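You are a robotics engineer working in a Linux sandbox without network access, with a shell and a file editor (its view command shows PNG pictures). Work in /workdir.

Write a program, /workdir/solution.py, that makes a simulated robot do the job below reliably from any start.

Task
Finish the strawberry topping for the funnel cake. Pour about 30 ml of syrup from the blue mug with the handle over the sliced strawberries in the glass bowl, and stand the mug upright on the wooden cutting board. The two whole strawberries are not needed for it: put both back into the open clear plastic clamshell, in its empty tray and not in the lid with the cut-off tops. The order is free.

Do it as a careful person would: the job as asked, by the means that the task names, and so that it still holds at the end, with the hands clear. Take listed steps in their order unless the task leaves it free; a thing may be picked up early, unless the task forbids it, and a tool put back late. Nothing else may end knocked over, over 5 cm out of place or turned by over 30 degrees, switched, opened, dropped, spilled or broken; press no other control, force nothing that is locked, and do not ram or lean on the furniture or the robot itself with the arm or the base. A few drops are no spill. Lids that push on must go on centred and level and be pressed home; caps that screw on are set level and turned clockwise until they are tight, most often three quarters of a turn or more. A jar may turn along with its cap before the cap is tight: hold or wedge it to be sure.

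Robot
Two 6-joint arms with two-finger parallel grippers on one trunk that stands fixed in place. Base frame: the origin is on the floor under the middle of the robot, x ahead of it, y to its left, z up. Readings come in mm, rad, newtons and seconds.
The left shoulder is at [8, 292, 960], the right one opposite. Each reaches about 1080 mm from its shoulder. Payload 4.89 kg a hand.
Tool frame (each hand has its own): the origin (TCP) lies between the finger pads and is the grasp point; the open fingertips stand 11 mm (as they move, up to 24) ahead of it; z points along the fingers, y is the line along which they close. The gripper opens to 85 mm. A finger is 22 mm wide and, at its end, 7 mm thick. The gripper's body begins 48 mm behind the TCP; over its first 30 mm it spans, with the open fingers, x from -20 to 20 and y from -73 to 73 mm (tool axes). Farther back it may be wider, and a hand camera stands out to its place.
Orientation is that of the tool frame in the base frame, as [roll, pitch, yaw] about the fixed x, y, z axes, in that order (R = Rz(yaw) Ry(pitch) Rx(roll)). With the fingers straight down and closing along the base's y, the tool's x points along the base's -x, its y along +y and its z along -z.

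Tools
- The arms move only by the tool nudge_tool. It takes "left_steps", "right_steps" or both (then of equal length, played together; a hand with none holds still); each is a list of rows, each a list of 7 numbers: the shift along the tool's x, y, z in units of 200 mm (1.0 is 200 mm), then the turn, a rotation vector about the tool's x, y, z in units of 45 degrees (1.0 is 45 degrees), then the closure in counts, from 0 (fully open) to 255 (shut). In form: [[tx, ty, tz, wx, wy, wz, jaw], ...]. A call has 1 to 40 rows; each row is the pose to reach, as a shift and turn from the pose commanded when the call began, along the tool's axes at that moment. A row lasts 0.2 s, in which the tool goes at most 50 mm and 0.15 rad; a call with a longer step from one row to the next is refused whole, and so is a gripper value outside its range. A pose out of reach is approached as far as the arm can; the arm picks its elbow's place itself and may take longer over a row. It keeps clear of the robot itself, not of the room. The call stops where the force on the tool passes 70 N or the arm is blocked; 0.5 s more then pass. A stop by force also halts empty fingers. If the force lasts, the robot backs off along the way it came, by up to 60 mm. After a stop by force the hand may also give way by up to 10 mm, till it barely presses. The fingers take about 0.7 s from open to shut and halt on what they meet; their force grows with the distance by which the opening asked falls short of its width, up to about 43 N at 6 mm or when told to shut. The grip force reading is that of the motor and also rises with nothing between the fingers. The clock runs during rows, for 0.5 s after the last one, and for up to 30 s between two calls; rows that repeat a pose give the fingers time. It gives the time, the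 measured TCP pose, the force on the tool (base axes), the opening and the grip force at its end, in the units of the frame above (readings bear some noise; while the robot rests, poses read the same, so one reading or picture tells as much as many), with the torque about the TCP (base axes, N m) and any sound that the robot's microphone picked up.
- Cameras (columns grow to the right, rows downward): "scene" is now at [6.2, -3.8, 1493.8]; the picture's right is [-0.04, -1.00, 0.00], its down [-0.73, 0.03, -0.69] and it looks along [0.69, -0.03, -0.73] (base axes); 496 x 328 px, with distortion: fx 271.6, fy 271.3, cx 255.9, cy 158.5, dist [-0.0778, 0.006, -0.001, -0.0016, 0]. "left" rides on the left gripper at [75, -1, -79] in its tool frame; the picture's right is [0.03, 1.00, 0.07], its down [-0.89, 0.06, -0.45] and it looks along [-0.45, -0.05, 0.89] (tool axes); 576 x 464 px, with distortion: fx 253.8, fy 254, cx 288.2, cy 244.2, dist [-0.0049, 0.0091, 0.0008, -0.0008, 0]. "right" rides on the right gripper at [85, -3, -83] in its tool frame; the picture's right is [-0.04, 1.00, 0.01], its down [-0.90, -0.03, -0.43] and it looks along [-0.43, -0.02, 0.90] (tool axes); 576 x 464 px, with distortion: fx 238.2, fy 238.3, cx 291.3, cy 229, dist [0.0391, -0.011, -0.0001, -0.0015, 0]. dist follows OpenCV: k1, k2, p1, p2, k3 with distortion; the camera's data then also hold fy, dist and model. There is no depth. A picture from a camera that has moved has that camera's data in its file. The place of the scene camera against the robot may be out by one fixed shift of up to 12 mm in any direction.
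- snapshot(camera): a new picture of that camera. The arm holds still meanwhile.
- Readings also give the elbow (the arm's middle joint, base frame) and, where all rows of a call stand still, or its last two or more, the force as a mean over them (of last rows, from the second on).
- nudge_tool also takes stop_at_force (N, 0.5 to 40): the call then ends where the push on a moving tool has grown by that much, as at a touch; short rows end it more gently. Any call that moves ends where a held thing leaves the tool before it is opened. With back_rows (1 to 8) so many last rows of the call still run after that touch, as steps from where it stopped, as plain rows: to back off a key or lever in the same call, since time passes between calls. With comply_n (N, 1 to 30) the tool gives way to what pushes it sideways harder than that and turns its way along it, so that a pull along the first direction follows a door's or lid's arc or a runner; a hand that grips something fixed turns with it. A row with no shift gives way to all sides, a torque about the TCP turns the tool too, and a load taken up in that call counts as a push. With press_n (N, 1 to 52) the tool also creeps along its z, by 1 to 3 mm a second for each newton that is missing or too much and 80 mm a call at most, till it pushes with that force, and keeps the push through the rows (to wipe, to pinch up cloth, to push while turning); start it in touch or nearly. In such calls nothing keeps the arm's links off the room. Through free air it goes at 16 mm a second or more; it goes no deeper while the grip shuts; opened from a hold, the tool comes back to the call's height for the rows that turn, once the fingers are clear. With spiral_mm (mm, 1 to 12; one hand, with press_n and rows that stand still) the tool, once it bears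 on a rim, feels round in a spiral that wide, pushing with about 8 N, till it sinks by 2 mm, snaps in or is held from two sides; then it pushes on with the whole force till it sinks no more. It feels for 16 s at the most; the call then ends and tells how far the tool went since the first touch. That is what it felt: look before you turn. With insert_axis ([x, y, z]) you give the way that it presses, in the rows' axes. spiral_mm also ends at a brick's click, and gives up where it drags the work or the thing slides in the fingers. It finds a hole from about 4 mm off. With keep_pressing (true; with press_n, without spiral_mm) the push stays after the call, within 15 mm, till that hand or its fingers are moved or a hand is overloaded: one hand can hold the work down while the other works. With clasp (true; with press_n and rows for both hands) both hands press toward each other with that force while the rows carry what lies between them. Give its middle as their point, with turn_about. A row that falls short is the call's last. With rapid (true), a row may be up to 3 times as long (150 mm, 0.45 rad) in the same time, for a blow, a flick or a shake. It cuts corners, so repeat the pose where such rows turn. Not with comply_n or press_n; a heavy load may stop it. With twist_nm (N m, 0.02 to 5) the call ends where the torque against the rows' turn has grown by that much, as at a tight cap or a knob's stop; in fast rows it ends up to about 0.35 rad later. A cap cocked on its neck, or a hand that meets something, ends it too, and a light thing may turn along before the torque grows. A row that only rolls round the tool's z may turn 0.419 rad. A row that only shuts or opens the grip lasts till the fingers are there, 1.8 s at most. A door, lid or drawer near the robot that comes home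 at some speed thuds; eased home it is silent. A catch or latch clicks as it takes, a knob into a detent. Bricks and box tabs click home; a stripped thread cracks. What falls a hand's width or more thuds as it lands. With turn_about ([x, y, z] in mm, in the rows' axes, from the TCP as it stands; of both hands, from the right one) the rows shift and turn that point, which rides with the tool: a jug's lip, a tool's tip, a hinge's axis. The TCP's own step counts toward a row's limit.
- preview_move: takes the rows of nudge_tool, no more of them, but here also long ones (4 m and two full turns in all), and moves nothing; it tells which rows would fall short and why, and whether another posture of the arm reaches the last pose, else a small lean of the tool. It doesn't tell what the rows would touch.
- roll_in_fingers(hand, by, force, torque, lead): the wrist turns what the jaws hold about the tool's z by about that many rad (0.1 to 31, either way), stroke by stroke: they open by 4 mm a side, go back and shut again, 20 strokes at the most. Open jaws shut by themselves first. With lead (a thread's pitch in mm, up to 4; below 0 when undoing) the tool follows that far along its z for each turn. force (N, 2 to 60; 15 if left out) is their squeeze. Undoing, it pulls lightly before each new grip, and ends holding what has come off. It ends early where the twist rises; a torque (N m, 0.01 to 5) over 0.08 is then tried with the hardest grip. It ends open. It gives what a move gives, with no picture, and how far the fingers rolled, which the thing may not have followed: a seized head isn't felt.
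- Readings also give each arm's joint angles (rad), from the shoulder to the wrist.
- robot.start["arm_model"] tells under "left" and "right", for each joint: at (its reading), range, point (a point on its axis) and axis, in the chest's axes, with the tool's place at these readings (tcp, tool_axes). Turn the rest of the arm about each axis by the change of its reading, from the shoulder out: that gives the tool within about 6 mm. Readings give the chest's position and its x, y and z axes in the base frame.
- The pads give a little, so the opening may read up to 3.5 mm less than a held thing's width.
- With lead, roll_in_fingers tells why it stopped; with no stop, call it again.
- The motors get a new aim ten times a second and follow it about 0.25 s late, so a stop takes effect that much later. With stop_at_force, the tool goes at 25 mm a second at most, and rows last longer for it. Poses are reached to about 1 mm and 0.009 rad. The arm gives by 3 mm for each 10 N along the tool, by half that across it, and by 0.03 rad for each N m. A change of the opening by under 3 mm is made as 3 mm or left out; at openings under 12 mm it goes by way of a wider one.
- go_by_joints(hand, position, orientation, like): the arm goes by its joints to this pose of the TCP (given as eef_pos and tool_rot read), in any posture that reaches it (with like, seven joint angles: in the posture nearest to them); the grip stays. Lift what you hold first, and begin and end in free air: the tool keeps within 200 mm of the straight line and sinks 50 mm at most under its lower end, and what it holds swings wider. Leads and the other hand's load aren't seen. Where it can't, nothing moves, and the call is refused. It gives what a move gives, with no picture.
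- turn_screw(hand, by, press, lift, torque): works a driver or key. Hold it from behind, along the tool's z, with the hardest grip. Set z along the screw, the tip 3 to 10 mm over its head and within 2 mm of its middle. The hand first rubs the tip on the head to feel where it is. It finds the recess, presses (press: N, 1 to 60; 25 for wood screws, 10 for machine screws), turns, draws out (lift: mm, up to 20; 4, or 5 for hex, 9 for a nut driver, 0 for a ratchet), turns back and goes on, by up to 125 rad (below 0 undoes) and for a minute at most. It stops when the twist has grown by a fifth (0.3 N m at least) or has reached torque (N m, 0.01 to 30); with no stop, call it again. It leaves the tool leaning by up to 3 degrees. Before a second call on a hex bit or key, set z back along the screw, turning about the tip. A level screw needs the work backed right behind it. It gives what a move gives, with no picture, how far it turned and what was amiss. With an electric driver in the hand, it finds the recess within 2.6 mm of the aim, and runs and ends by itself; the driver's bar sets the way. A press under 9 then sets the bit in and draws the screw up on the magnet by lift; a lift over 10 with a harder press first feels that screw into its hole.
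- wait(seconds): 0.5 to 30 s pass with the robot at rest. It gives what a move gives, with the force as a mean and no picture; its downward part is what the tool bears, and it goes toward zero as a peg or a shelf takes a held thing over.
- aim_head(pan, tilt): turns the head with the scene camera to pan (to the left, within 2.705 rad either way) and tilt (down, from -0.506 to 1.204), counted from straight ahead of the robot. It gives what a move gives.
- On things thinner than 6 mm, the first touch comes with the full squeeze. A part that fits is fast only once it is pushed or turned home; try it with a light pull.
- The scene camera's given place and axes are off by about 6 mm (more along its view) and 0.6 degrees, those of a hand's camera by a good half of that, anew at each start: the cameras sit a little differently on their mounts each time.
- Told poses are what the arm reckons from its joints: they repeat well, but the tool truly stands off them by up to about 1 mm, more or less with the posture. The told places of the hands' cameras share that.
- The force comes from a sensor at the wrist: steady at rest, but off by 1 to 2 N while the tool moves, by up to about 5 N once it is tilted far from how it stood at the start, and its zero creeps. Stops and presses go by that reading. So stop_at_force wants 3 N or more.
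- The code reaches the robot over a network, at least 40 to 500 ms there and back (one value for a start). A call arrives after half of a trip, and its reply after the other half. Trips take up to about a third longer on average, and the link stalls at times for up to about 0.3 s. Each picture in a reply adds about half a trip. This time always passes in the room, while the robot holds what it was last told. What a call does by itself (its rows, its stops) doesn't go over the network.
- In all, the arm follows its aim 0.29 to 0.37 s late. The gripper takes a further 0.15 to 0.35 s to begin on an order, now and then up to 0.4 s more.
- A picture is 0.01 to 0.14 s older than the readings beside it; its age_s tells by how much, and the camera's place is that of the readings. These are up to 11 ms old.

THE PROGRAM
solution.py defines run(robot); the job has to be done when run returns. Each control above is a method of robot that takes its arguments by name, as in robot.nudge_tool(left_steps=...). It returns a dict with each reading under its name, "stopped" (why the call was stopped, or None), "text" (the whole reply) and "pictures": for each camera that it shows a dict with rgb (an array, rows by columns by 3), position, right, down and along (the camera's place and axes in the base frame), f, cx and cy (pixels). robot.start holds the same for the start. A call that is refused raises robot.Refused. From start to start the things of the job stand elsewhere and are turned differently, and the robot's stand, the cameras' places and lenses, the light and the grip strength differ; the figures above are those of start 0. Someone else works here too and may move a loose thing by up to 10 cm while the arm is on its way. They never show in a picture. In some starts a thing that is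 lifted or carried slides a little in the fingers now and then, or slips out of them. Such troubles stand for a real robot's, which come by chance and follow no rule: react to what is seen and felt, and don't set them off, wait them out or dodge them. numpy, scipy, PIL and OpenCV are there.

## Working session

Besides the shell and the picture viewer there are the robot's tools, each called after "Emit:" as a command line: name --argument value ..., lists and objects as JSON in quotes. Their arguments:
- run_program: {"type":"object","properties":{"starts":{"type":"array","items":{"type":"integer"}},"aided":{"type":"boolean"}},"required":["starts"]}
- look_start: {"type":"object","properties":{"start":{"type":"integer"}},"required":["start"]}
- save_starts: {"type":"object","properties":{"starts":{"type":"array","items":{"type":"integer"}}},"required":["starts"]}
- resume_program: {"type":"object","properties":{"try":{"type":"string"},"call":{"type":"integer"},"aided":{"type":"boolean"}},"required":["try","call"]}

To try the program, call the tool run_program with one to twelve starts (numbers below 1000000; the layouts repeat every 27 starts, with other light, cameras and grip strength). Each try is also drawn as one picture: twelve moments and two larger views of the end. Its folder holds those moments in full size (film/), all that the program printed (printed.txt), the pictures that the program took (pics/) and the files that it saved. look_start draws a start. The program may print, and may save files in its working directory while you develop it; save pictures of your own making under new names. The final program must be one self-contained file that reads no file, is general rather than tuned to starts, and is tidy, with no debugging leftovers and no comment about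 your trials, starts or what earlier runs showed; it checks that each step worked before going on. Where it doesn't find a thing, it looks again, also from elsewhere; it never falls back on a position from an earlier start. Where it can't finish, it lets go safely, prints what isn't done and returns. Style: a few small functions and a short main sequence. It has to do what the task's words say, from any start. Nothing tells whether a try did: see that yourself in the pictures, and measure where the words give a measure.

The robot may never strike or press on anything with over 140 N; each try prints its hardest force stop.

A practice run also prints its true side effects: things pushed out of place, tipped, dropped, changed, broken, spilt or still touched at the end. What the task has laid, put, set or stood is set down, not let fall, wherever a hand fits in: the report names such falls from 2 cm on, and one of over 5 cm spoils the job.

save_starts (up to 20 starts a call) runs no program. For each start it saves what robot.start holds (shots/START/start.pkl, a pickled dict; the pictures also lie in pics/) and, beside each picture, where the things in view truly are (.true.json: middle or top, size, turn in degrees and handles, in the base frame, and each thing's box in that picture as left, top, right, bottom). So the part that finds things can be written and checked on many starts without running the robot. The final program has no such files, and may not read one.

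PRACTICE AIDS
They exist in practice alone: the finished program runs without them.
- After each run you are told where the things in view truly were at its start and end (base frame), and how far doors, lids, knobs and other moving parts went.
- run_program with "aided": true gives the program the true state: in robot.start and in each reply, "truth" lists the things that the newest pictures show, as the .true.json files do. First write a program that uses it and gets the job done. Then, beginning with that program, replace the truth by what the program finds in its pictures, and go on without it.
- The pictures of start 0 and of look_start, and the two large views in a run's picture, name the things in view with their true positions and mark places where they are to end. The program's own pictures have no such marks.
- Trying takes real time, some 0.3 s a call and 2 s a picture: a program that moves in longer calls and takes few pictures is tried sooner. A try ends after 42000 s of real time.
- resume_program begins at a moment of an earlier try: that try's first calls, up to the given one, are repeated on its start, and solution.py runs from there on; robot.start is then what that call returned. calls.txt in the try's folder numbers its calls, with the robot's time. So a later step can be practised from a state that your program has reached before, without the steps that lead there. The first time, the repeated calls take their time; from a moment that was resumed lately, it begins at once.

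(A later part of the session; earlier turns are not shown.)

```bash
cd /workdir && cat src/e_pour.py src/f_pack.py; cat dev/wrap.py dev/build.py dev/lib.py
```

```text
# ---------------------------------------------------------------- the board and the mug

def see_bowl(view, near, counter):
    """The middle of the bowl's rim, from the slices nearest to a point."""
    board = counter + BOARD_HEIGHT
    slices = [heap for heap in heaps(view, board + 35) if apart(heap, near) < 180]
    if not slices:
        raise Trouble("the bowl is not in sight")
    return at_height(min(slices, key=lambda heap: apart(heap, near)), board + BOWL_HEIGHT)


def find_board(arm, job):
    """Finds the board, then looks at the whole of it and at the bowl on it."""
    for survey in arm.survey(job.counter, (800, -130)):
        seen = bare_wood(survey, job.counter + BOARD_HEIGHT)
        if seen:
            toward = arm.toward(seen.middle, 0.2)
            view = arm.look_from(seen.middle + 460 * UP - 170 * heading(toward), tool_axes(toward))
            job.board = bare_wood(view, job.counter + BOARD_HEIGHT) or seen
            job.bowl = see_bowl(view, job.board.middle, job.counter)
            return
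    raise Trouble("the cutting board is not in sight")


def free_spot(arm, job):
    """A place for the mug on the near side of the board, clear of its edges and of all on it."""
    board = job.board
    room = np.minimum(board.room, apart(board.points, job.bowl) - BOWL_RADIUS - 15)
    if room.max() < MUG_RADIUS + 5:
        raise Trouble("the board has no room for the mug")
    near_side = board.middle - 140 * heading(arm.toward(board.middle))
    merit = np.minimum(room, 78) - 0.15 * apart(board.points, near_side)
    return board.points[np.where(room < MUG_RADIUS + 5, -np.inf, merit).argmax()]


def feel_counter(arm, spot):
    """The counter's height, from a touch on the board."""
    R = tool_axes(arm.toward(spot, SLANT), 0)
    arm.go(spot + 150 * UP, R)
    arm.go(spot + 45 * UP, R)
    if not arm.lower(spot[2] - 25) or abs(arm.p[2] - FINGERTIPS - spot[2]) > 25:
        raise Trouble("the board was not felt where it was seen")
    counter = arm.p[2] - FINGERTIPS - BOARD_HEIGHT
    arm.go(spot + 150 * UP)
    note('counter', counter, 'spot', spot)  # DBG
    return counter


def mug_in(view, near):
    """The mug in a view from above, given roughly where the middle of its rim is."""
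    pools = sorted(dark_pools(view, near[2]), key=lambda pool: apart(pool, near))
    return next(filter(None, (fit_mug(view, pool, near[2]) for pool in pools[:3])), None)


def see_mug(arm, near):
    """The mug below the camera, and the view that shows it."""
    for _ in range(2):
        view = arm.look()
        mug = mug_in(view, near)
        if mug and apart(mug.top, near) < 20:
            return mug, view
    raise Trouble("the mug is not where it was")


def find_mug(arm, job):
    rim = job.counter + MUG_HEIGHT
    for view in arm.survey(job.counter, job.mug.top if job.mug else arm.base):
        for pool in dark_pools(view, rim):
            eye, R = at_height(pool, rim + 210), tool_axes(arm.toward(pool, SLANT))
            note('pool', pool)  # DBG
            if pool[0] > 320 and abs(pool[1] - arm.base[1]) < 500 and arm.reaches(eye - R @ arm.camera, R):
                mug = mug_in(arm.look_from(eye, R), at_height(pool, rim))
                if mug:
                    return mug
    raise Trouble("no upright mug with syrup is in sight")


def look_around(arm, job):
    """find the board, the bowl and the mug"""
    find_board(arm, job)
    job.counter = feel_counter(arm, free_spot(arm, job))
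    job.mug = find_mug(arm, job)


# ---------------------------------------------------------------- pouring

def grip_slant(arm, mug):
    """The slant nearest to that for pouring at which the handle is clear of fingers and lip."""
    slants = np.arange(0.25, 3.0, 0.02)
    handle = np.degrees(wrap(mug.handle - arm.toward(mug.top, slants)))
    slants = slants[(np.abs(handle + 25) < 15) | (np.abs(handle) > 140)]
    return slants[np.abs(slants - SLANT).argmin()]


def centre_on_mug(arm, top, slant):
    """The mug's rim and its syrup; two headings tell the camera's own error from the mug's place."""
    arm.camera_error = np.zeros(3)
    looks = []
    for side in (slant + (1.7 if slant < 1.95 else -1.7), slant):
        arm.go(top + 42 * UP - 20 * heading(arm.toward(top, side)), tool_axes(arm.toward(top, side)))
        looks.append((arm.R, see_mug(arm, top)[0]))
    (first_R, first), (R, second) = looks
    error = np.linalg.solve(np.r_[(R - first_R)[:2], R[2:]], second.top - at_height(first.top, top[2]))
    note('camera error', error, second.top - R @ error)  # DBG
    if np.linalg.norm((R @ error)[:2]) > 10:
        raise Trouble("the mug has been moved")
    arm.camera_error = error
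    return second.top - R @ error, volume((first.depth + second.depth) / 2)


def pick_mug(arm, job):
    """Grips the mug below its rim; returns its rim's middle and its axis as the hand sees them."""
    on_board = inset(job.board, job.mug.top) > 0
    slant = grip_slant(arm, job.mug)
    top = at_height(job.mug.top, job.counter + BOARD_HEIGHT * on_board + MUG_HEIGHT)
    top, job.syrup = centre_on_mug(arm, top, slant)
    arm.go(top + 25 * UP, tool_axes(arm.toward(top, slant)), step=5)
    arm.lower(top[2] - MUG_GRIP, force=6, step=4)
    if arm.p[2] > top[2] - MUG_GRIP + 4:
        raise Trouble("a finger met the mug")
    see_mug(arm, top)
    arm.open_to(0)
    if abs(arm.gap - 2 * MUG_RADIUS) > 5:
        raise Trouble("the fingers missed the mug")
    arm.rest = arm.p, arm.R
    mug, _ = see_mug(arm, top)
    return SimpleNamespace(top=(mug.top - arm.p) @ arm.R, axis=mug.axis @ arm.R)


def check_grip(arm, grip):
    """The held mug: its rim's middle in tool axes, the turn that levels it, and if it sits firm."""
    mug, view = see_mug(arm, arm.p + arm.R @ grip.top)
    top, sag = (mug.top - arm.p) @ arm.R, np.cross(mug.axis @ arm.R, grip.axis)[1]
    note('grip', top - grip.top, np.degrees(sag), 'ml', volume(mug.depth))  # DBG
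    return SimpleNamespace(top=top, level=turn([0, sag if abs(sag) > 0.02 else 0, 0]),
                           firm=np.linalg.norm(top - grip.top) < 8 and abs(sag) < 0.07,
                           view=view.without(mug.top, MUG_RADIUS))


def check_bowl(view, job):
    bowl = see_bowl(view, job.bowl, job.counter)
    note('bowl', bowl, bowl - job.bowl)  # DBG
    if apart(bowl, job.bowl) > 25:
        raise Trouble("the bowl has been moved")
    return bowl


def mug_pose(held, top, toward, tip=np.zeros(3)):
    """The hand's pose that puts the middle of the mug's rim at a point."""
    R = turn(tip) @ tool_axes(toward) @ held.level
    return top - R @ held.top, R


def beside_bowl(arm, bowl):
    """Where the mug's foot is held before and after pouring, with the bowl in sight."""
    return bowl + CLEARANCE * UP - 155 * heading(arm.toward(bowl, SLANT - 0.35))


def carry_to_bowl(arm, job, grip):
    """Carries the mug low over the counter, and raises it at the board if it still sits firm."""
    R = tool_axes(arm.toward(job.bowl, SLANT))
    end = beside_bowl(arm, job.bowl) + (MUG_HEIGHT - MUG_GRIP) * UP
    way = np.linspace(arm.p, at_height(end, arm.p[2]), 80)
    edge = next((p for p in way if inset(job.board, p) > -MUG_RADIUS - 30), way[-1])
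    arm.go(arm.p + 15 * UP, step=5)
    arm.go(arm.p + 20 * UP, R, step=10)
    arm.go(edge + 35 * UP, R, step=20)
    arm.rest = edge, R
    if not check_grip(arm, grip).firm:
        raise Trouble("the mug slid in the fingers")
    arm.go(at_height(edge, end[2]), R, step=15)
    arm.go(end, R, step=20)


def pour_path(arm, job, held, side, tilts):
    """Poses that bring the lip from beside the bowl to low over it as the mug tilts."""
    toward = arm.toward(job.bowl, SLANT)
    way = heading(toward + side)
    first, last = beside_bowl(arm, job.bowl) + MUG_RADIUS * way, job.bowl - LIP_BACK * way
    poses = []
    for tilt in tilts:
        tip = np.cross(UP, way) * tilt
        lip = first + (last - first) * min(tilt / (brim_tilt(job.syrup) - 0.15), 1)
        wall = min(MUG_HEIGHT, (BOWL_RADIUS - LIP_BACK) / max(np.sin(tilt), 0.01))
        lip[2] = job.bowl[2] + CLEARANCE + max(wall * np.cos(tilt), 26)
        poses.append(mug_pose(held, lip - turn(tip) @ way * MUG_RADIUS, toward, tip))
    return poses


def pour(arm, job, held):
    """Tips the mug slowly till it holds the amount asked for less than at first, and rights it."""
    brim = brim_tilt(job.syrup)
    ready, tilt = brim - 0.15, brim_tilt(job.full - POUR_ML) + 0.006 + 0.01 * job.portions
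    for side in np.radians([58, 70]):
        def path(*tilts):
            return pour_path(arm, job, held, side, tilts)
        if all(arm.reaches(*pose) for pose in path(ready, tilt)):
            break
    else:
        raise Trouble("the bowl is out of reach")
    back = path(*np.arange(tilt, ready, -0.02), *np.linspace(ready, 0, 16))
    try:
        arm.follow(path(*np.linspace(0, ready, 16)))
        check_bowl(arm.look().without(arm.p + arm.R @ held.top, MUG_RADIUS), job)
        note('bowl at ready', 'side', side, 'brim', np.degrees(brim), 'tilt', np.degrees(tilt))  # DBG
        job.portions += 1
        arm.follow(path(*np.arange(ready, brim - 0.03, 0.015), *np.arange(brim - 0.03, tilt, POUR_STEP), *[tilt] * 12))
    finally:
        arm.play(back[np.argmin([np.linalg.norm(R - arm.R) for _, R in back]):])


def stand_mug(arm, job, held):
    """Stands the mug on its spot, and sees that it is upright and how much it holds."""
    top, toward = job.spot + MUG_HEIGHT * UP, arm.toward(job.bowl, SLANT)
    arm.rest = mug_pose(held, top, toward)
    arm.set_down(85)
    arm.go(top + 42 * UP - 20 * heading(toward), tool_axes(toward))
    job.mug, _ = see_mug(arm, top)
    job.syrup = volume(job.mug.depth)
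    if abs(job.mug.top[2] - top[2]) > 8 or job.mug.axis[2] < np.cos(0.1):
        job.spot = None
        raise Trouble("the mug does not stand flat on the board")


def serve_syrup(arm, job):
    """pour the syrup and stand the mug on the board"""
    find_board(arm, job)
    job.mug = find_mug(arm, job)
    if job.spot is None or apart(job.spot, job.mug.top) > 25:
        job.spot = free_spot(arm, job)
    grip = pick_mug(arm, job)
    if not job.portions:
        job.full = job.syrup
    carry_to_bowl(arm, job, grip)
    held = check_grip(arm, grip)
    job.bowl = check_bowl(held.view, job)
    if held.firm and job.full - job.syrup < ENOUGH_ML:
        pour(arm, job, held)
        held = check_grip(arm, grip)
        check_bowl(held.view, job)
    stand_mug(arm, job, held)
    if job.full - job.syrup < ENOUGH_ML:
        raise Trouble(f"only {job.full - job.syrup:.0f} ml are poured so far")
    print(f"Poured {job.full - job.syrup:.0f} ml; the mug stands on the board.")

# ---------------------------------------------------------------- packing the strawberries

def look_past_berry(arm):
    view = arm.look()
    return view.without(arm.p + 12 * arm.R[:, 2], 30) if arm.rest else view


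def see_tray(arm, near, counter):
    """The clamshell near a point, with the strawberries that lie in its tray."""
    for back, height, slant in ((130, 250, STRAIGHT), (100, 290, 0.5), (170, 220, 0.3)):
        R = tool_axes(arm.toward(near, slant))
        distance = min(apart(near, arm.base) - back, 970)
        eye = at_height(arm.base + distance * heading(arm.toward(near)), counter + height)
        arm.go(eye - R @ arm.camera, R)
        view = look_past_berry(arm)
        for tops in sorted(heaps(view, counter + 20), key=lambda heap: apart(heap, near))[:1]:
            tray = find_tray(view, tops, counter)
            if tray:
                red = patches(view, colours(view)[0], counter + 18, 8)
                tray.berries = [patch for patch in red if patch.width > 17
                                and within(patch.middle, tray.middle, tray.axes, TRAY_RIM)]
                tray.count = sum(1 + (patch.width * patch.length > 1900) for patch in tray.berries)
                note('tray', tray.middle, np.degrees(azimuth(tray.axes[:, 0])), [(b.middle, b.area, b.width, b.length) for b in tray.berries])  # DBG
                return tray
    return None


def find_clamshell(arm, job):
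    tray = job.tray and see_tray(arm, (job.tray.middle + job.tray.lid) / 2, job.counter)
    if tray:
        return tray
    for view in arm.survey(job.counter, (800, 380)):
        for heap in heaps(view, job.counter + 20):
            note('heap', heap)  # DBG
            if apart(heap, job.bowl) > 150:
                tray = see_tray(arm, heap, job.counter)
                if tray:
                    return tray
    raise Trouble("the clamshell is not in sight")


def loose_berries(view, job, near):
    """The strawberries clear of clamshell, bowl and mug, the nearest to a point first."""
    loose = [berry for berry in berries(view, job.counter)
             if apart(berry.middle, job.bowl) > 160 and apart(berry.middle, job.mug.top) > 125
             and not any(within(berry.middle, half, job.tray.axes, TRAY_RIM) for half in (job.tray.middle, job.tray.lid))]
    return sorted(loose, key=lambda berry: apart(berry.middle, near))


def find_berry(arm, job):
    """A strawberry outside the clamshell, and a view from straight above it."""
    for survey in arm.survey(job.counter, (500, 130)):
        for seen in loose_berries(survey, job, survey.eye):
            note('seen berry', seen.middle, seen.area, seen.width, seen.length)  # DBG
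            eye, R = at_height(seen.middle, job.counter + 230), tool_axes(arm.toward(seen.middle, SLANT))
            if eye[0] > 340 and arm.reaches(eye - R @ arm.camera, R):
                view = arm.look_from(eye, R)
                for berry in loose_berries(view, job, eye)[:1]:
                    if apart(berry.middle, eye) < 40:
                        return berry, view
    raise Trouble("no further strawberry is in sight")


def berry_grips(arm, job, berry, view):
    """Tool axes for taking a strawberry across its length, those with most room first."""
    red, _, wood = colours(view)
    around = grid(berry.middle, 90, 3.0)
    rims = [half + np.pad(outline(TRAY_RIM), ((0, 0), (0, 1))) @ job.tray.axes.T
            for half in (job.tray.middle, job.tray.lid)]
    others = np.concatenate([around[(view.sample(red | wood, around) > 0.5) & (apart(around, berry.middle) > 28)], *rims])

    def cost(slant):
        toward = arm.toward(berry.middle, slant)
        room = min(apart(others, berry.middle + side * heading(toward + np.pi / 2)).min() for side in (-38, 38))
        askew = abs(np.sin(toward - berry.along)) * (berry.length > 1.15 * berry.width)
        return 2 * abs(slant - SLANT) + 60 * askew - min(room, 30)

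    slants = sorted(STRAIGHT + np.arange(0.0, np.pi, 0.05), key=cost)
    note('berry', berry.middle, berry.width, berry.length, np.degrees(berry.along), 'slant', slants[0], cost(slants[0]))  # DBG
    return [tool_axes(arm.toward(berry.middle, slant), lean)
            for slant, lean in ((slants[0], 0.3), (slants[0], 0), (STRAIGHT, 0.5))]


def pick_berry(arm, job):
    berry, view = find_berry(arm, job)
    above = at_height(berry.middle, job.counter + 85)
    R = next((R for R in berry_grips(arm, job, berry, view) if arm.reaches(above + 30 * UP, R)), None)
    if R is None:
        raise Trouble("a strawberry is out of reach")
    above -= at_height(12 * R[:, 2], 0)
    arm.go(above + 30 * UP, R)
    arm.open_to(56)
    arm.go(above, R, step=10)
    if not any(apart(seen.middle, berry.middle) < 13 for seen in berries(arm.look(), job.counter)):
        raise Trouble("the strawberry has been moved")
    arm.lower(job.counter + BERRY_GRIP, step=3)
    if arm.p[2] > job.counter + BERRY_GRIP + 5:
        raise Trouble("a finger met something beside the strawberry")
    for gap in np.arange(42, 15, -3.2):
        arm.open_to(gap)
        if arm.squeeze > 2:
            break
    else:
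        raise Trouble("the fingers missed the strawberry")
    arm.rest = arm.p, arm.R
    arm.go(above + 30 * UP, R, step=15)


def rim_lift(tray, p, R):
    """How much higher than at this pose the half-open hand clears the tray's rim."""
    corners = np.array([[11, 31, 23], [12, 38, -14], [20, 55, -30], [20, 68, -48], [20, 68, -78], [38, 40, -90]])
    edge = np.concatenate([np.linspace(a, b, 8) for a, b in zip(corners, corners[1:])])
    hand = p + np.concatenate([edge * [x, y, 1] for x in (-1, 1) for y in (-1, 1)]) @ R.T
    outside = hand[~within(hand, tray.middle, tray.axes, TRAY_FLOOR)]
    return np.max(tray.middle[2] + TRAY_DEPTH + 6 - outside[:, 2], initial=0.0)


def berry_place(arm, tray):
    """The pose for laying a strawberry in the tray, with the hand as steep as its reach allows."""
    spots = [tray.middle + tray.axes @ [x, y, 0] for x in (-12, 0, 12) for y in range(-45, 46, 15)]
    far_end = max((tray.middle + tray.axes[:, 1] * y for y in (-30, 30)), key=lambda end: apart(end, arm.base))
    leans = list(np.radians([10, 20, 30, 35, 40, 45, 50, 55, 60]))
    options = []
    for spot in sorted(spots, key=lambda spot: apart(spot, arm.base)):
        while leans:
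            R = tool_axes(arm.toward(spot, STRAIGHT), leans[0])
            p = at_height(spot - 12 * R[:, 2], spot[2] + BERRY_GRIP + 3)
            if arm.reaches(p + 25 * UP + 5 * heading(arm.toward(spot)), R):
                lift = rim_lift(tray, p, R)
                crowding = sum(max(0, 65 - apart(spot, berry.middle)) for berry in tray.berries)
                wish = apart(spot, tray.middle if tray.berries else far_end)
                options.append((2 * lift + crowding + 0.3 * wish, p + lift * UP, R))
                note('option', (spot - tray.middle) @ tray.axes, np.degrees(leans[0]), lift, options[-1][0])  # DBG
                break
            leans.pop(0)
    if not options:
        raise Trouble("the tray is out of reach")
    return min(options, key=lambda option: option[0])[1:]


def lay_berry(arm, tray):
    p, R = berry_place(arm, tray)
    outside = p + 25 * UP - 60 * R[:, 2]
    arm.go(outside, R, step=25)
    if arm.squeeze < 1:
        raise Trouble("the strawberry slipped out")
    tops = heaps(look_past_berry(arm), tray.middle[2] + 20)
    if any(within(heap, tray.middle, tray.axes, TRAY_RIM + 20) for heap in tops):
        raise Trouble("the clamshell has been moved")
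    arm.go(p + 25 * UP, R, step=12)
    arm.lower(p[2], force=3.5, step=1.5)
    arm.open_to(arm.gap + 16)
    arm.rest = None
    arm.go(p + 25 * UP, R, step=8)
    arm.go(outside, R, step=15)
    arm.open_to(85)


def pack_berries(arm, job):
    """put both whole strawberries into the clamshell's tray"""
    job.tray = find_clamshell(arm, job)
    while min(job.taken, job.tray.count) < BERRIES:
        before = min(job.tray.count, BERRIES - 1)
        pick_berry(arm, job)
        job.taken += 1
        job.tray = find_clamshell(arm, job)
        lay_berry(arm, job.tray)
        job.tray = find_clamshell(arm, job)
        if job.tray.count <= before:
            raise Trouble("a strawberry did not stay in the tray")
    print("Both strawberries lie in the tray.")


# ---------------------------------------------------------------- the job

def let_go(arm):
    """Sets down what the hand still holds, opens it and lifts it clear."""
    arm.read(arm.robot.wait(seconds=0.5))
    try:
        if arm.rest and arm.squeeze > 1 and arm.gap > 15:
            arm.set_down(arm.gap + 16)
    except (Trouble, arm.robot.Refused):
        arm.lower(arm.p[2] - 150)
    arm.rest = None
    arm.open_to(arm.gap + 14)
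    arm.play(arm.line(at_height(arm.p, max(arm.p[2], COUNTER + 180)), step=15))
    arm.open_to(85)


def attempt(step, arm, job, tries=3):
    """Repeats a step till it has worked, takes the arm out of the way and tells whether it has."""
    done = False
    while tries and not done:
        tries -= 1
        try:
            step(arm, job)
            done = True
        except (Trouble, arm.robot.Refused) as trouble:
            print("Trouble:", trouble)
            note('TROUBLE', trouble)  # DBG
            let_go(arm)
    arm.park()
    return done


def run(robot):
    left, right = Arm(robot, "left"), Arm(robot, "right")
    job = SimpleNamespace(counter=COUNTER, board=None, bowl=None, mug=None, spot=None, tray=None,
                          full=None, syrup=None, portions=0, taken=0)
    steps = [(pack_berries, left), (serve_syrup, right)]
    left.park()
    if attempt(look_around, right, job):
        for _ in range(3):
            steps = [(step, arm) for step, arm in steps if not attempt(step, arm, job)]
    for step, _ in steps:
        print("Not done:", step.__doc__)


np.set_printoptions(precision=1, suppress=True, linewidth=250, legacy='1.25')
def note(*a):
    with open('notes.txt', 'a') as f: print(*[round(float(x), 2) if isinstance(x, (float, np.floating)) else x for x in a], file=f)
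_look = Arm.look
_log = []
def look(self):
    import pickle
    d = self.robot.snapshot(camera=self.side)
    view = View(d["pictures"][self.side], self.gains)
    view.eye -= self.R @ self.camera_error
    with open('looks.pkl', 'ab') as f:
        pickle.dump(dict(cam=self.side, pic=d['pictures'][self.side], gains=self.gains, eye=view.eye, p=self.p, R=self.R, truth=d.get('truth'), held=bool(self.rest)), f)
    note('LOOK', len(_log), [(t['name'][-5:], t.get('centre'), t.get('yaw'), t.get('tilt')) for t in d.get('truth') or [] if 'centre' in t]); _log.append(0)
    return view
Arm.look = look
import glob,sys
s=''.join(open(f).read() for f in sorted(glob.glob('/workdir/src/*.py')))
if 'final' in sys.argv:
    s=''.join(l for l in s.splitlines(True) if '# DBG' not in l)
else:
    s+=open('/workdir/dev/wrap.py').read()
    for f in sys.argv[1:]: s+=open(f).read()
open('/workdir/solution.py','w').write(s); compile(s,'s','exec'); print(len(s.splitlines()),'lines')
import pickle,glob,sys,time,warnings
sys.path.insert(0,'/workdir/dev')
from mont import mont
exec(''.join(open(f).read() for f in sorted(glob.glob('/workdir/src/[a-d]_*.py'))))
np.set_printoptions(precision=2,suppress=True,linewidth=200)
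import json
def startpic(run,c):
    d=json.load(open(f'{run}/pics/000_{c}.json')); d['rgb']=cv2.imread(f'{run}/pics/000_{c}.png')[:,:,::-1]; return d
def logs(pat):
    for run in sorted(glob.glob(pat)):
        G={c:colour_gains(startpic(run,c)) for c in ['scene','left','right']}
        L=pickle.load(open(run+'/log.pkl','rb'))
        z0=L[0]['T']['mug'][0]['foot_top_z'][0]
        for l in L: l['view']=View(l['pic'],G[l['cam']]); l['z0']=z0
        yield run.split('/')[-1],L
def note(*a): pass
def looks(run):
    out=[]
    with open(run+'/looks.pkl','rb') as f:
        while True:
            try: l=pickle.load(f)
            except EOFError: return out
            l['view']=View(l['pic'],l['gains']); l['view'].eye=l['eye']; out.append(l)
def bgr(v): return np.ascontiguousarray(np.clip(v.rgb,0,255).astype(np.uint8)[:,:,::-1])
```

```bash
cd /workdir && cat dev/t16.py dev/lk.py dev/t10.py; python3 dev/t16.py 'runs/014*'; python3 dev/t10.py
```

```text
import glob,re,sys
for r in sorted(glob.glob(sys.argv[1])):
    o=[];last=None
    for l in open(r+'/notes.txt'):
        if l.startswith('berry'): o.append('\n   '+l.strip()[6:60]+' |'); on=True
        if l.startswith('TROUBLE'): o.append(l.strip()[:40])
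        if l.startswith('left at') and o:
            g,f=map(float,l.split(']')[2].split()[:2])
            if g<33.5: o.append(f'{g}/{f}'+('L' if 'left the' in l else ''))
    print(r,*o)
from lib import *
# lk.py cols scale run:i,j,k ...
ims=[];names=[]
for a in sys.argv[3:]:
    r,k=a.split(':')
    for run in sorted(glob.glob('runs/'+r)):
        L=looks(run)
        for i in (range(len(L)) if k=='all' else map(int,k.split(','))): ims.append(bgr(L[i]['view']));names.append(f'{run[5:]} {i}')
mont(ims,'dev/m.png',int(sys.argv[1]),float(sys.argv[2]),names)
import json,os,numpy as np
for s in sorted(int(x) for x in os.listdir('shots')):
    T={}
    for c in ['scene','left','right']:
        for t in json.load(open(f'shots/{s}/pics/000_{c}.true.json'))['things']:
            t.pop('box',None); T[json.dumps(t)]=t
    g=lambda n:[t for t in T.values() if t['name']==n]
    m=g('mug'); 
    print(s,'mug',[t['centre'][:2] for t in m],'ber',[t['centre'] for t in g('strawberry')],'tray',[(t['centre'][:2],t['yaw']) for t in g('strawberry clamshell')],'bowl',[t['centre'][:2] for t in g('glass bowl')],'board',[(t['top'][:2],t['yaw']) for t in g('cutting board')])
runs/014_start54 
   [594.1  19.  920.8] 28.39 35.48 -179.01 slant 2.48 -26 | 32.4/0.1 29.7/0.8 27.9/6.4 27.9/6.1 27.6/6.2 27.6/5.9 27.6/6.2 27.6/5.9 TROUBLE a place is out of reach TROUBLE a place is out of reach TROUBLE a place is out of reach TROUBLE only 17 ml are poured so far TROUBLE a place is out of reach TROUBLE a place is out of reach TROUBLE a place is out of reach TROUBLE a place is out of reach TROUBLE a place is out of reach TROUBLE a place is out of reach TROUBLE a place is out of reach TROUBLE a place is out of reach TROUBLE a place is out of reach TROUBLE a place is out of reach TROUBLE a place is out of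 reach TROUBLE a place is out of reach TROUBLE a place is out of reach TROUBLE a place is out of reach
runs/014_start59 
   [520.1 148.5 926.4] 27.7 31.98 58.31 slant 1.58 -28.12 | 32.5/0.1 29.1/0.0 26.4/0.1 24.8/4.8 24.8/5.0 24.8/5.1 24.8/4.5 24.8/5.0 24.8/4.9 
   [544.2 -60.7 926.4] 28.49 37.12 173.5 slant 2.48 -26.5 | 31.9/0.1 29.4/0.2 27.9/5.3 27.9/4.8 27.9/5.4 27.9/4.9 27.9/5.5 27.9/5.1
runs/014_start61 
   [576.8  28.  910. ] 28.0 36.1 179.47 slant 2.48 -25.64 | 32.4/0.1 29.7/0.5 29.7/0.1 24.8/4.9 24.8/4.0 24.8/4.7 24.8/4.5 24.8/3.9 24.8/4.1 
   [715.6 206.6 910. ] 24.63 32.03 -152.44 slant 2.33 -14 | TROUBLE the strawberry has been moved 
   [715.6 206.4 910. ] 24.73 31.54 -154.64 slant 2.38 -13 | TROUBLE the strawberry has been moved 
   [715.6 206.4 910. ] 24.73 31.99 -149.94 slant 2.28 -14 | TROUBLE the strawberry has been moved 
   [884.9 188.3 910. ] 29.42 33.18 86.08 slant 0.98 -29.9 | 32.4/0.0 29.7/0.1 26.7/0.3 23.2/1.2 17.6/0.4 15.9/0.1 TROUBLE the fingers missed the strawberr 30.0/0.0 30.0/0.0 
   [886.5 185.2 910. ] 30.4 32.26 98.58 slant 0.98 -29.96 | 32.1/0.0 29.2/0.1 26.5/0.2 23.2/0.3 20.5/0.1 15.7/0.0 TROUBLE the fingers missed the strawberr 30.0/0.1 30.0/0.0 
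   [886.6 184.  910. ] 29.8 33.0 94.67 slant 1.08 -29.76 | 32.4/0.0 29.2/0.0 26.5/0.1 22.4/0.2 18.4/0.6 15.7/0.1 TROUBLE the fingers missed the strawberr 29.2/0.0 29.7/0.1 
   [888.8 183.2 910. ] 29.69 32.45 87.55 slant 1.08 -29.7 | 32.1/0.0 28.9/0.0 25.9/0.2 23.2/0.1 19.2/0.9 16.7/1.1 TROUBLE the fingers missed the strawberr 30.5/0.1 30.5/0.0 
   [893.4 184.1 910. ] 29.75 31.67 80.75 slant 1.08 -29.7 | 32.7/0.0 29.7/0.0 25.7/0.1 21.9/0.5 18.1/0.2 15.1/0.7 TROUBLE the fingers missed the strawberr 29.2/0.1 29.2/0.1 
   [892.9 182.4 910. ] 29.3 32.94 89.5 slant 1.08 -29.76 | 32.4/0.0 29.2/0.1 26.5/0.0 23.5/0.1 18.9/0.0 14.9/0.0 TROUBLE the fingers missed the strawberr 28.9/0.1 28.9/0.1
runs/014_start63 
   [524.6 -79.8 923.2] 27.37 35.91 176.58 slant 2.38 -27. | 32.3/0.1 29.6/0.8 27.9/4.8 27.9/4.7 27.9/5.0 27.9/4.9 27.9/5.2 27.9/4.7 
   [691.5  83.7 923.2] 24.13 31.78 74.09 slant 1.38 -27.9 | TROUBLE the strawberry has been moved 
   [691.9  84.  923.2] 23.36 31.68 78.05 slant 1.28 -28.7 | TROUBLE the strawberry has been moved 
   [691.8  83.6 923.2] 23.45 31.69 77.66 slant 1.28 -28.3 | TROUBLE the strawberry has been moved 
   [691.5  83.8 923.2] 24.22 31.76 74.03 slant 1.38 -27.9 | TROUBLE the strawberry has been moved 
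   [691.9  83.7 923.2] 23.61 31.78 76.67 slant 1.33 -28.3 | 32.3/0.1 29.2/0.0 26.5/0.6 24.8/6.1 24.8/5.5 24.8/5.3 24.8/5.4 24.8/5.3 24.8/5.4
runs/014_start64 
   [609.9  71.2 926.7] 27.24 35.91 -176.8 slant 2.53 -26. | 32.5/0.0 29.6/0.1 28.4/3.3 28.4/3.3 28.1/3.6 28.1/3.6 28.1/3.9 28.1/3.4 
   [513.3 330.1 926.7] 23.21 31.35 114.63 slant 0.93 -29. | TROUBLE the strawberry has been moved 
   [513.4 330.2 926.7] 23.19 31.55 110.83 slant 1.03 -28. | TROUBLE the strawberry has been moved 
   [513.1 330.1 926.7] 22.31 31.11 113.51 slant 0.98 -29. | TROUBLE the strawberry has been moved 
   [512.6 330.2 926.7] 22.97 31.5 110.1 slant 1.03 -29.5 | 32.0/0.1 29.1/0.0 26.4/0.2 24.8/6.0 24.8/5.0 24.8/5.4 24.8/6.0 24.8/6.1 24.8/5.8
runs/014_start65 
   [503.8  20.8 911.1] 25.78 33.03 156.3 slant 2.83 -25.8 | 32.3/0.0 29.1/0.2 26.4/0.1 24.8/5.9 24.8/6.4 24.8/6.6 24.8/6.6 24.8/6.5 24.8/6.0 
   [561.7  -9.6 911.1] 28.75 37.97 -179.28 slant 2.43 -26 | 32.0/0.2 29.6/0.6 28.0/7.0 28.0/6.4 28.0/6.3 28.0/6.7 28.0/6.2 28.0/6.6
runs/014_start66 
   [593.1 -40.7 919.3] 27.45 37.64 175.6 slant 2.48 -25.4 | 32.4/0.0 29.5/0.4 28.1/6.5 28.1/6.8 28.1/6.7 28.1/6.1 28.1/6.5 28.1/6.8 
   [441.8 -29.9 919.3] 26.75 30.8 82.12 slant 0.83 -29.07 | TROUBLE the strawberry has been moved 
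   [441.6 -30.2 919.3] 26.05 31.55 86.51 slant 0.78 -28.6 | TROUBLE the strawberry has been moved 
   [441.9 -29.8 919.3] 26.86 31.2 84.54 slant 0.78 -28.49 | TROUBLE the strawberry has been moved 
   [441.6 -30.  919.3] 26.08 31.04 85.27 slant 0.78 -29.2 | 32.4/0.1 29.2/0.2 26.5/0.2 22.3/0.0L 21.2/6.9 21.2/7.3 20.9/6.7 20.9/6.7 20.9/6.3 20.9/6.7
runs/014_start67 TROUBLE the bowl is not in sight TROUBLE the bowl is not in sight TROUBLE the bowl is not in sight
runs/014_start68 
   [464.5   1.  920.7] 26.44 35.81 -179.13 slant 2.33 -26 | 32.5/0.1 29.7/0.8 28.0/3.9 28.0/4.2 28.0/4.2 28.0/4.1 28.0/4.5 28.0/4.6 
   [497.3 204.2 920.7] 23.18 30.4 134.62 slant 0.33 -28.5 | TROUBLE the strawberry has been moved 
   [497.  204.4 920.7] 23.25 30.62 136.55 slant 0.28 -27. | 31.8/0.0 29.0/0.0 26.2/0.3 25.2/5.0 25.2/4.5 25.2/4.1 25.2/4.1 25.2/4.4 25.2/4.7 TROUBLE a place is out of reach
runs/014_start82 
   [569.9  35.1 909.6] 27.44 36.61 -177.44 slant 2.43 -25 | 32.5/0.0 29.7/0.3 26.3/0.1L 23.2/1.8 22.1/9.9 22.1/10.0 22.1/9.7 22.1/10.1 22.1/9.5 22.1/9.5 
   [409.  226.  909.6] 26.31 31.22 -161.4 slant 2.33 -26. | TROUBLE the strawberry has been moved 
   [409.4 226.2 909.6] 26.38 30.98 -160.19 slant 2.28 -26 | TROUBLE the strawberry has been moved 
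   [409.6 226.3 909.6] 26.14 30.83 -158.78 slant 2.28 -26 | 32.5/0.0 29.1/0.0 26.3/0.7 23.2/0.1L 20.4/0.5 18.8/10.0 18.8/9.9 18.8/10.2 18.8/9.7 18.8/9.8 18.8/10.3
runs/014_start83 
   [522.5  51.2 914.8] 26.75 31.58 179.56 slant 2.48 -26. | TROUBLE the strawberry has been moved 
   [522.9  51.3 914.8] 27.19 30.93 -177.39 slant 0.98 -29 | 32.4/0.0 29.7/0.5 26.9/0.1 26.9/8.7 26.9/9.2 26.9/8.6 26.9/8.8 26.9/9.4 26.9/9.3 
   [519.  -54.5 914.8] 27.86 36.75 173.3 slant 2.48 -25.5 | 32.9/0.1 29.9/0.0 28.1/3.9 28.1/3.7 28.1/4.2 28.1/4.0 28.1/3.7 28.1/4.2
runs/014_start85 
   [ 543.1 -105.8  910.9] 26.85 35.4 171.13 slant 2.48 -2 | 32.4/0.0 29.6/0.6 27.9/4.7 27.9/3.9 27.9/4.8 27.9/5.1 27.9/5.2 27.9/5.0 
   [476.1  24.8 910.9] 22.81 30.59 141.18 slant 3.08 -24. | 32.4/0.0 29.2/0.1 26.4/0.3 25.2/4.0 25.2/4.1 25.2/3.7 25.2/4.5 25.2/4.0 25.2/4.0
0 mug [[547.0, -404.0]] ber [[598.0, 18.0, 915.0], [588.0, 357.0, 923.0]] tray [([1086.0, 354.0], 104.0)] bowl [[888.0, -92.0]] board [([802.0, -123.0], -89.0)]
1 mug [[634.0, -481.0]] ber [[569.0, 32.0, 904.0], [407.0, 223.0, 913.0]] tray [([688.0, 274.0], 116.0)] bowl [[863.0, -68.0]] board [([778.0, -102.0], -87.0)]
2 mug [[414.0, -450.0]] ber [[522.0, -54.0, 909.0], [525.0, 52.0, 917.0]] tray [([1033.0, 179.0], 19.0)] bowl [[796.0, -201.0]] board [([706.0, -221.0], -97.0)]
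3 mug [[446.0, -458.0]] ber [[494.0, 22.0, 915.0], [574.0, 364.0, 923.0]] tray [([1097.0, 326.0], -50.0)] bowl [[772.0, -117.0]] board [([683.0, -138.0], -95.0)]
4 mug [[519.0, -262.0]] ber [[542.0, -104.0, 906.0], [473.0, 27.0, 914.0]] tray [([927.0, 220.0], -133.0)] bowl [[819.0, -244.0]] board [([730.0, -265.0], -95.0)]
5 mug [[448.0, -424.0]] ber [[544.0, -61.0, 921.0], [520.0, 148.0, 929.0]] tray [([759.0, 226.0], 116.0)] bowl [[817.0, -209.0]] board [([727.0, -228.0], -97.0)]
6 mug [[495.0, -182.0]] ber [[572.0, -40.0, 917.0], [671.0, 219.0, 925.0]] tray [([854.0, 290.0], -101.0)] bowl [[868.0, -136.0]] board [([783.0, -171.0], -86.0)]
7 mug [[560.0, -353.0]] ber [[577.0, 26.0, 905.0], [715.0, 204.0, 914.0]] tray [([683.0, 318.0], 92.0)] bowl [[868.0, -82.0]] board [([782.0, -113.0], -89.0)]
8 mug [[605.0, -447.0]] ber [[586.0, -13.0, 917.0], [723.0, 133.0, 925.0]] tray [([945.0, 225.0], 10.0)] bowl [[868.0, -143.0]] board [([780.0, -168.0], -93.0)]
9 mug [[473.0, -553.0]] ber [[525.0, -81.0, 917.0], [691.0, 84.0, 925.0]] tray [([988.0, 135.0], 122.0)] bowl [[809.0, -204.0]] board [([722.0, -231.0], -92.0)]
10 mug [[626.0, -268.0]] ber [[611.0, 67.0, 921.0], [514.0, 328.0, 929.0]] tray [([1095.0, 403.0], -116.0)] bowl [[909.0, -23.0]] board [([824.0, -60.0], -85.0)]
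11 mug [[565.0, -312.0]] ber [[563.0, -10.0, 905.0], [505.0, 20.0, 913.0]] tray [([751.0, 335.0], -68.0)] bowl [[853.0, -122.0]] board [([766.0, -152.0], -89.0)]
12 mug [[504.0, -223.0]] ber [[592.0, -41.0, 914.0], [440.0, -30.0, 922.0]] tray [([1064.0, 169.0], -42.0)] bowl [[875.0, -171.0]] board [([786.0, -195.0], -93.0)]
13 mug [[574.0, -522.0]] ber [[541.0, -26.0, 919.0], [485.0, 242.0, 927.0]] tray [([894.0, 346.0], 25.0)] bowl [[840.0, -111.0]] board [([756.0, -149.0], -84.0)]
14 mug [[427.0, -270.0]] ber [[463.0, 2.0, 915.0], [494.0, 205.0, 924.0]] tray [([1011.0, 304.0], -24.0)] bowl [[757.0, -97.0]] board [([672.0, -131.0], -87.0)]
15 mug [[464.0, -487.0]] ber [[530.0, -72.0, 920.0], [463.0, 103.0, 928.0]] tray [([828.0, 155.0], 93.0)] bowl [[820.0, -184.0]] board [([734.0, -214.0], -89.0)]
16 mug [[637.0, -161.0]] ber [[599.0, 15.0, 910.0], [791.0, 231.0, 918.0]] tray [([979.0, 404.0], 139.0)] bowl [[898.0, -70.0]] board [([815.0, -108.0], -84.0)]
```

```bash
cd /workdir && for r in runs/014*; do echo == $r; cat $r/printed.txt | head -20; done; ls runs/014_start54; nproc; free -g
```

```text
== runs/014_start54
Trouble: a place is out of reach
Trouble: a place is out of reach
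Trouble: a place is out of reach
Trouble: only 17 ml are poured so far
Trouble: a place is out of reach
Trouble: a place is out of reach
Trouble: a place is out of reach
Trouble: a place is out of reach
Trouble: a place is out of reach
Trouble: a place is out of reach
Trouble: a place is out of reach
Trouble: a place is out of reach
Trouble: a place is out of reach
Trouble: a place is out of reach
Trouble: a place is out of reach
Trouble: a place is out of reach
Trouble: a place is out of reach
Trouble: a place is out of reach
Not done: put both whole strawberries into the clamshell's tray
Not done: pour the syrup and stand the mug on the board
== runs/014_start59
Both strawberries lie in the tray.
Poured 30 ml; the mug stands on the board.
== runs/014_start61
Trouble: the strawberry has been moved
Trouble: the strawberry has been moved
Trouble: the strawberry has been moved
Poured 29 ml; the mug stands on the board.
Trouble: the fingers missed the strawberry
Trouble: the fingers missed the strawberry
Trouble: the fingers missed the strawberry
Trouble: the fingers missed the strawberry
Trouble: the fingers missed the strawberry
Trouble: the fingers missed the strawberry
Not done: put both whole strawberries into the clamshell's tray
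== runs/014_start63
Trouble: the strawberry has been moved
Trouble: the strawberry has been moved
Trouble: the strawberry has been moved
Poured 30 ml; the mug stands on the board.
Trouble: the strawberry has been moved
Both strawberries lie in the tray.
== runs/014_start64
Trouble: the strawberry has been moved
Trouble: the strawberry has been moved
Trouble: the strawberry has been moved
Poured 33 ml; the mug stands on the board.
Both strawberries lie in the tray.
== runs/014_start65
Both strawberries lie in the tray.
Poured 37 ml; the mug stands on the board.
== runs/014_start66
Trouble: the strawberry has been moved
Trouble: the strawberry has been moved
Trouble: the strawberry has been moved
Poured 30 ml; the mug stands on the board.
Both strawberries lie in the tray.
== runs/014_start67
Trouble: the bowl is not in sight
Trouble: the bowl is not in sight
Trouble: the bowl is not in sight
Not done: put both whole strawberries into the clamshell's tray
Not done: pour the syrup and stand the mug on the board
== runs/014_start68
Trouble: the strawberry has been moved
Trouble: a place is out of reach
Both strawberries lie in the tray.
Poured 30 ml; the mug stands on the board.
== runs/014_start82
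Trouble: the strawberry has been moved
Trouble: the strawberry has been moved
Both strawberries lie in the tray.
Poured 28 ml; the mug stands on the board.
== runs/014_start83
Trouble: the strawberry has been moved
Both strawberries lie in the tray.
Poured 30 ml; the mug stands on the board.
== runs/014_start85
Both strawberries lie in the tray.
Poured 35 ml; the mug stands on the board.
calls.txt
film
film.png
looks.pkl
notes.txt
pics
printed.txt
solution.py
2
               total        used        free      shared  buff/cache   available
Mem:               3           0           3           0           0           3
Swap:              0           0           0
```

```bash
cd /workdir && grep -n "LOOK\|berry\|TROUBLE\|heap\|tray" runs/014_start61/notes.txt | cut -c1-150 | head -60; echo; grep -n "LOOK\|berry\|TROUBLE\|heap\|tray" runs/014_start54/notes.txt | cut -c1-150 | head -50
```

```text
3:LOOK 0 []
6:LOOK 1 []
14:LOOK 2 []
17:LOOK 3 []
21:LOOK 4 []
22:heap [1193.3  607.   912. ]
24:LOOK 5 []
26:LOOK 6 []
28:LOOK 7 []
29:heap [ 870.3 -120.2  912. ]
30:heap [669.5 447.2 912. ]
32:LOOK 8 []
33:tray score 10.48 8.28
34:tray [681.7 320.4 892. ] 91.0 []
36:LOOK 9 []
37:seen berry [575.9  30.4 910. ] 832.5 28.9 35.4
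39:LOOK 10 []
40:berry [576.8  28.  910. ] 28.0 36.1 179.47 slant 2.48 -25.64
44:LOOK 11 []
55:LOOK 12 []
56:tray score 14.9 7.86
57:tray [683.5 316.8 892. ] 92.0 []
80:LOOK 13 []
88:LOOK 14 []
89:tray score 16.16 8.37
90:tray [683.7 316.8 892. ] 92.0 [(array([710.6, 320.6, 910. ]), 911.25, 24.777501284735425, 45.55448092573303)]
92:LOOK 15 []
94:LOOK 16 []
95:seen berry [716.1 206.6 910. ] 490.5 24.28 29.02
97:LOOK 17 []
98:berry [715.6 206.6 910. ] 24.63 32.03 -152.44 slant 2.33 -14.08
102:LOOK 18 []
103:TROUBLE the strawberry has been moved
108:LOOK 19 []
109:tray score 15.28 8.81
110:tray [684.1 316.6 892. ] 92.0 [(array([710.7, 320.6, 910. ]), 915.75, 24.639815864517637, 45.54347401748204)]
112:LOOK 20 []
114:LOOK 21 []
115:seen berry [715.5 207.2 910. ] 472.5 22.58 29.07
117:LOOK 22 []
118:berry [715.6 206.4 910. ] 24.73 31.54 -154.64 slant 2.38 -13.88
122:LOOK 23 []
123:TROUBLE the strawberry has been moved
128:LOOK 24 []
129:tray score 15.51 8.63
130:tray [683.8 316.6 892. ] 92.0 [(array([710.7, 320.3, 910. ]), 911.25, 24.717046252396646, 45.22256787099284)]
132:LOOK 25 []
134:LOOK 26 []
135:seen berry [716.5 207.  910. ] 470.25 23.87 28.79
137:LOOK 27 []
138:berry [715.6 206.4 910. ] 24.73 31.99 -149.94 slant 2.28 -14.79
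142:LOOK 28 []
143:TROUBLE the strawberry has been moved
149:LOOK 29 []
152:LOOK 30 []
155:LOOK 31 []
158:LOOK 32 []
161:LOOK 33 []
164:LOOK 34 []
169:LOOK 35 []

3:LOOK 0 []
6:LOOK 1 []
14:LOOK 2 []
17:LOOK 3 []
21:LOOK 4 []
22:heap [ 886.2 -139.   922.8]
23:heap [1030.3  465.6  922.8]
25:LOOK 5 []
26:tray score 16.19 5.76
27:tray [1085.   349.3  902.8] 103.0 []
29:LOOK 6 []
30:seen berry [593.1  19.  920.8] 735.75 28.71 32.44
32:LOOK 7 []
33:berry [594.1  19.  920.8] 28.39 35.48 -179.01 slant 2.48 -26.93
37:LOOK 8 []
47:LOOK 9 []
48:tray score 19.38 6.51
49:tray [1085.6  349.3  902.8] 104.0 []
72:LOOK 10 []
80:LOOK 11 []
81:tray score 22.04 7.99
82:tray [1085.8  349.5  902.8] 104.0 [(array([1106.6,  337.4,  920.8]), 1026.0, 27.310519098586667, 45.600943908820966)]
84:LOOK 12 []
86:LOOK 13 []
88:LOOK 14 []
90:LOOK 15 []
92:LOOK 16 []
94:TROUBLE a place is out of reach
99:LOOK 17 []
100:tray score 22.13 6.9
101:tray [1085.2  349.7  902.8] 104.0 [(array([1106.2,  337.5,  920.8]), 1010.25, 27.250455789138076, 45.19366933077812)]
103:LOOK 18 []
105:LOOK 19 []
107:LOOK 20 []
109:LOOK 21 []
111:LOOK 22 []
113:TROUBLE a place is out of reach
118:LOOK 23 []
119:tray score 21.61 7.47
120:tray [1085.7  349.4  902.8] 104.0 [(array([1106.5,  337.4,  920.8]), 1001.25, 27.246315286722, 44.90547721274464)]
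122:LOOK 24 []
124:LOOK 25 []
126:LOOK 26 []
128:LOOK 27 []
130:LOOK 28 []
132:TROUBLE a place is out of reach
138:LOOK 29 []
141:LOOK 30 []
144:LOOK 31 []
147:LOOK 32 []
```

```bash
cd /workdir && python3 dev/lk.py 4 0.8 014_start61:0,1,2,3,4,5,6,7,8,9,10,11,12,13,14,15
```

```text
(no output)
```

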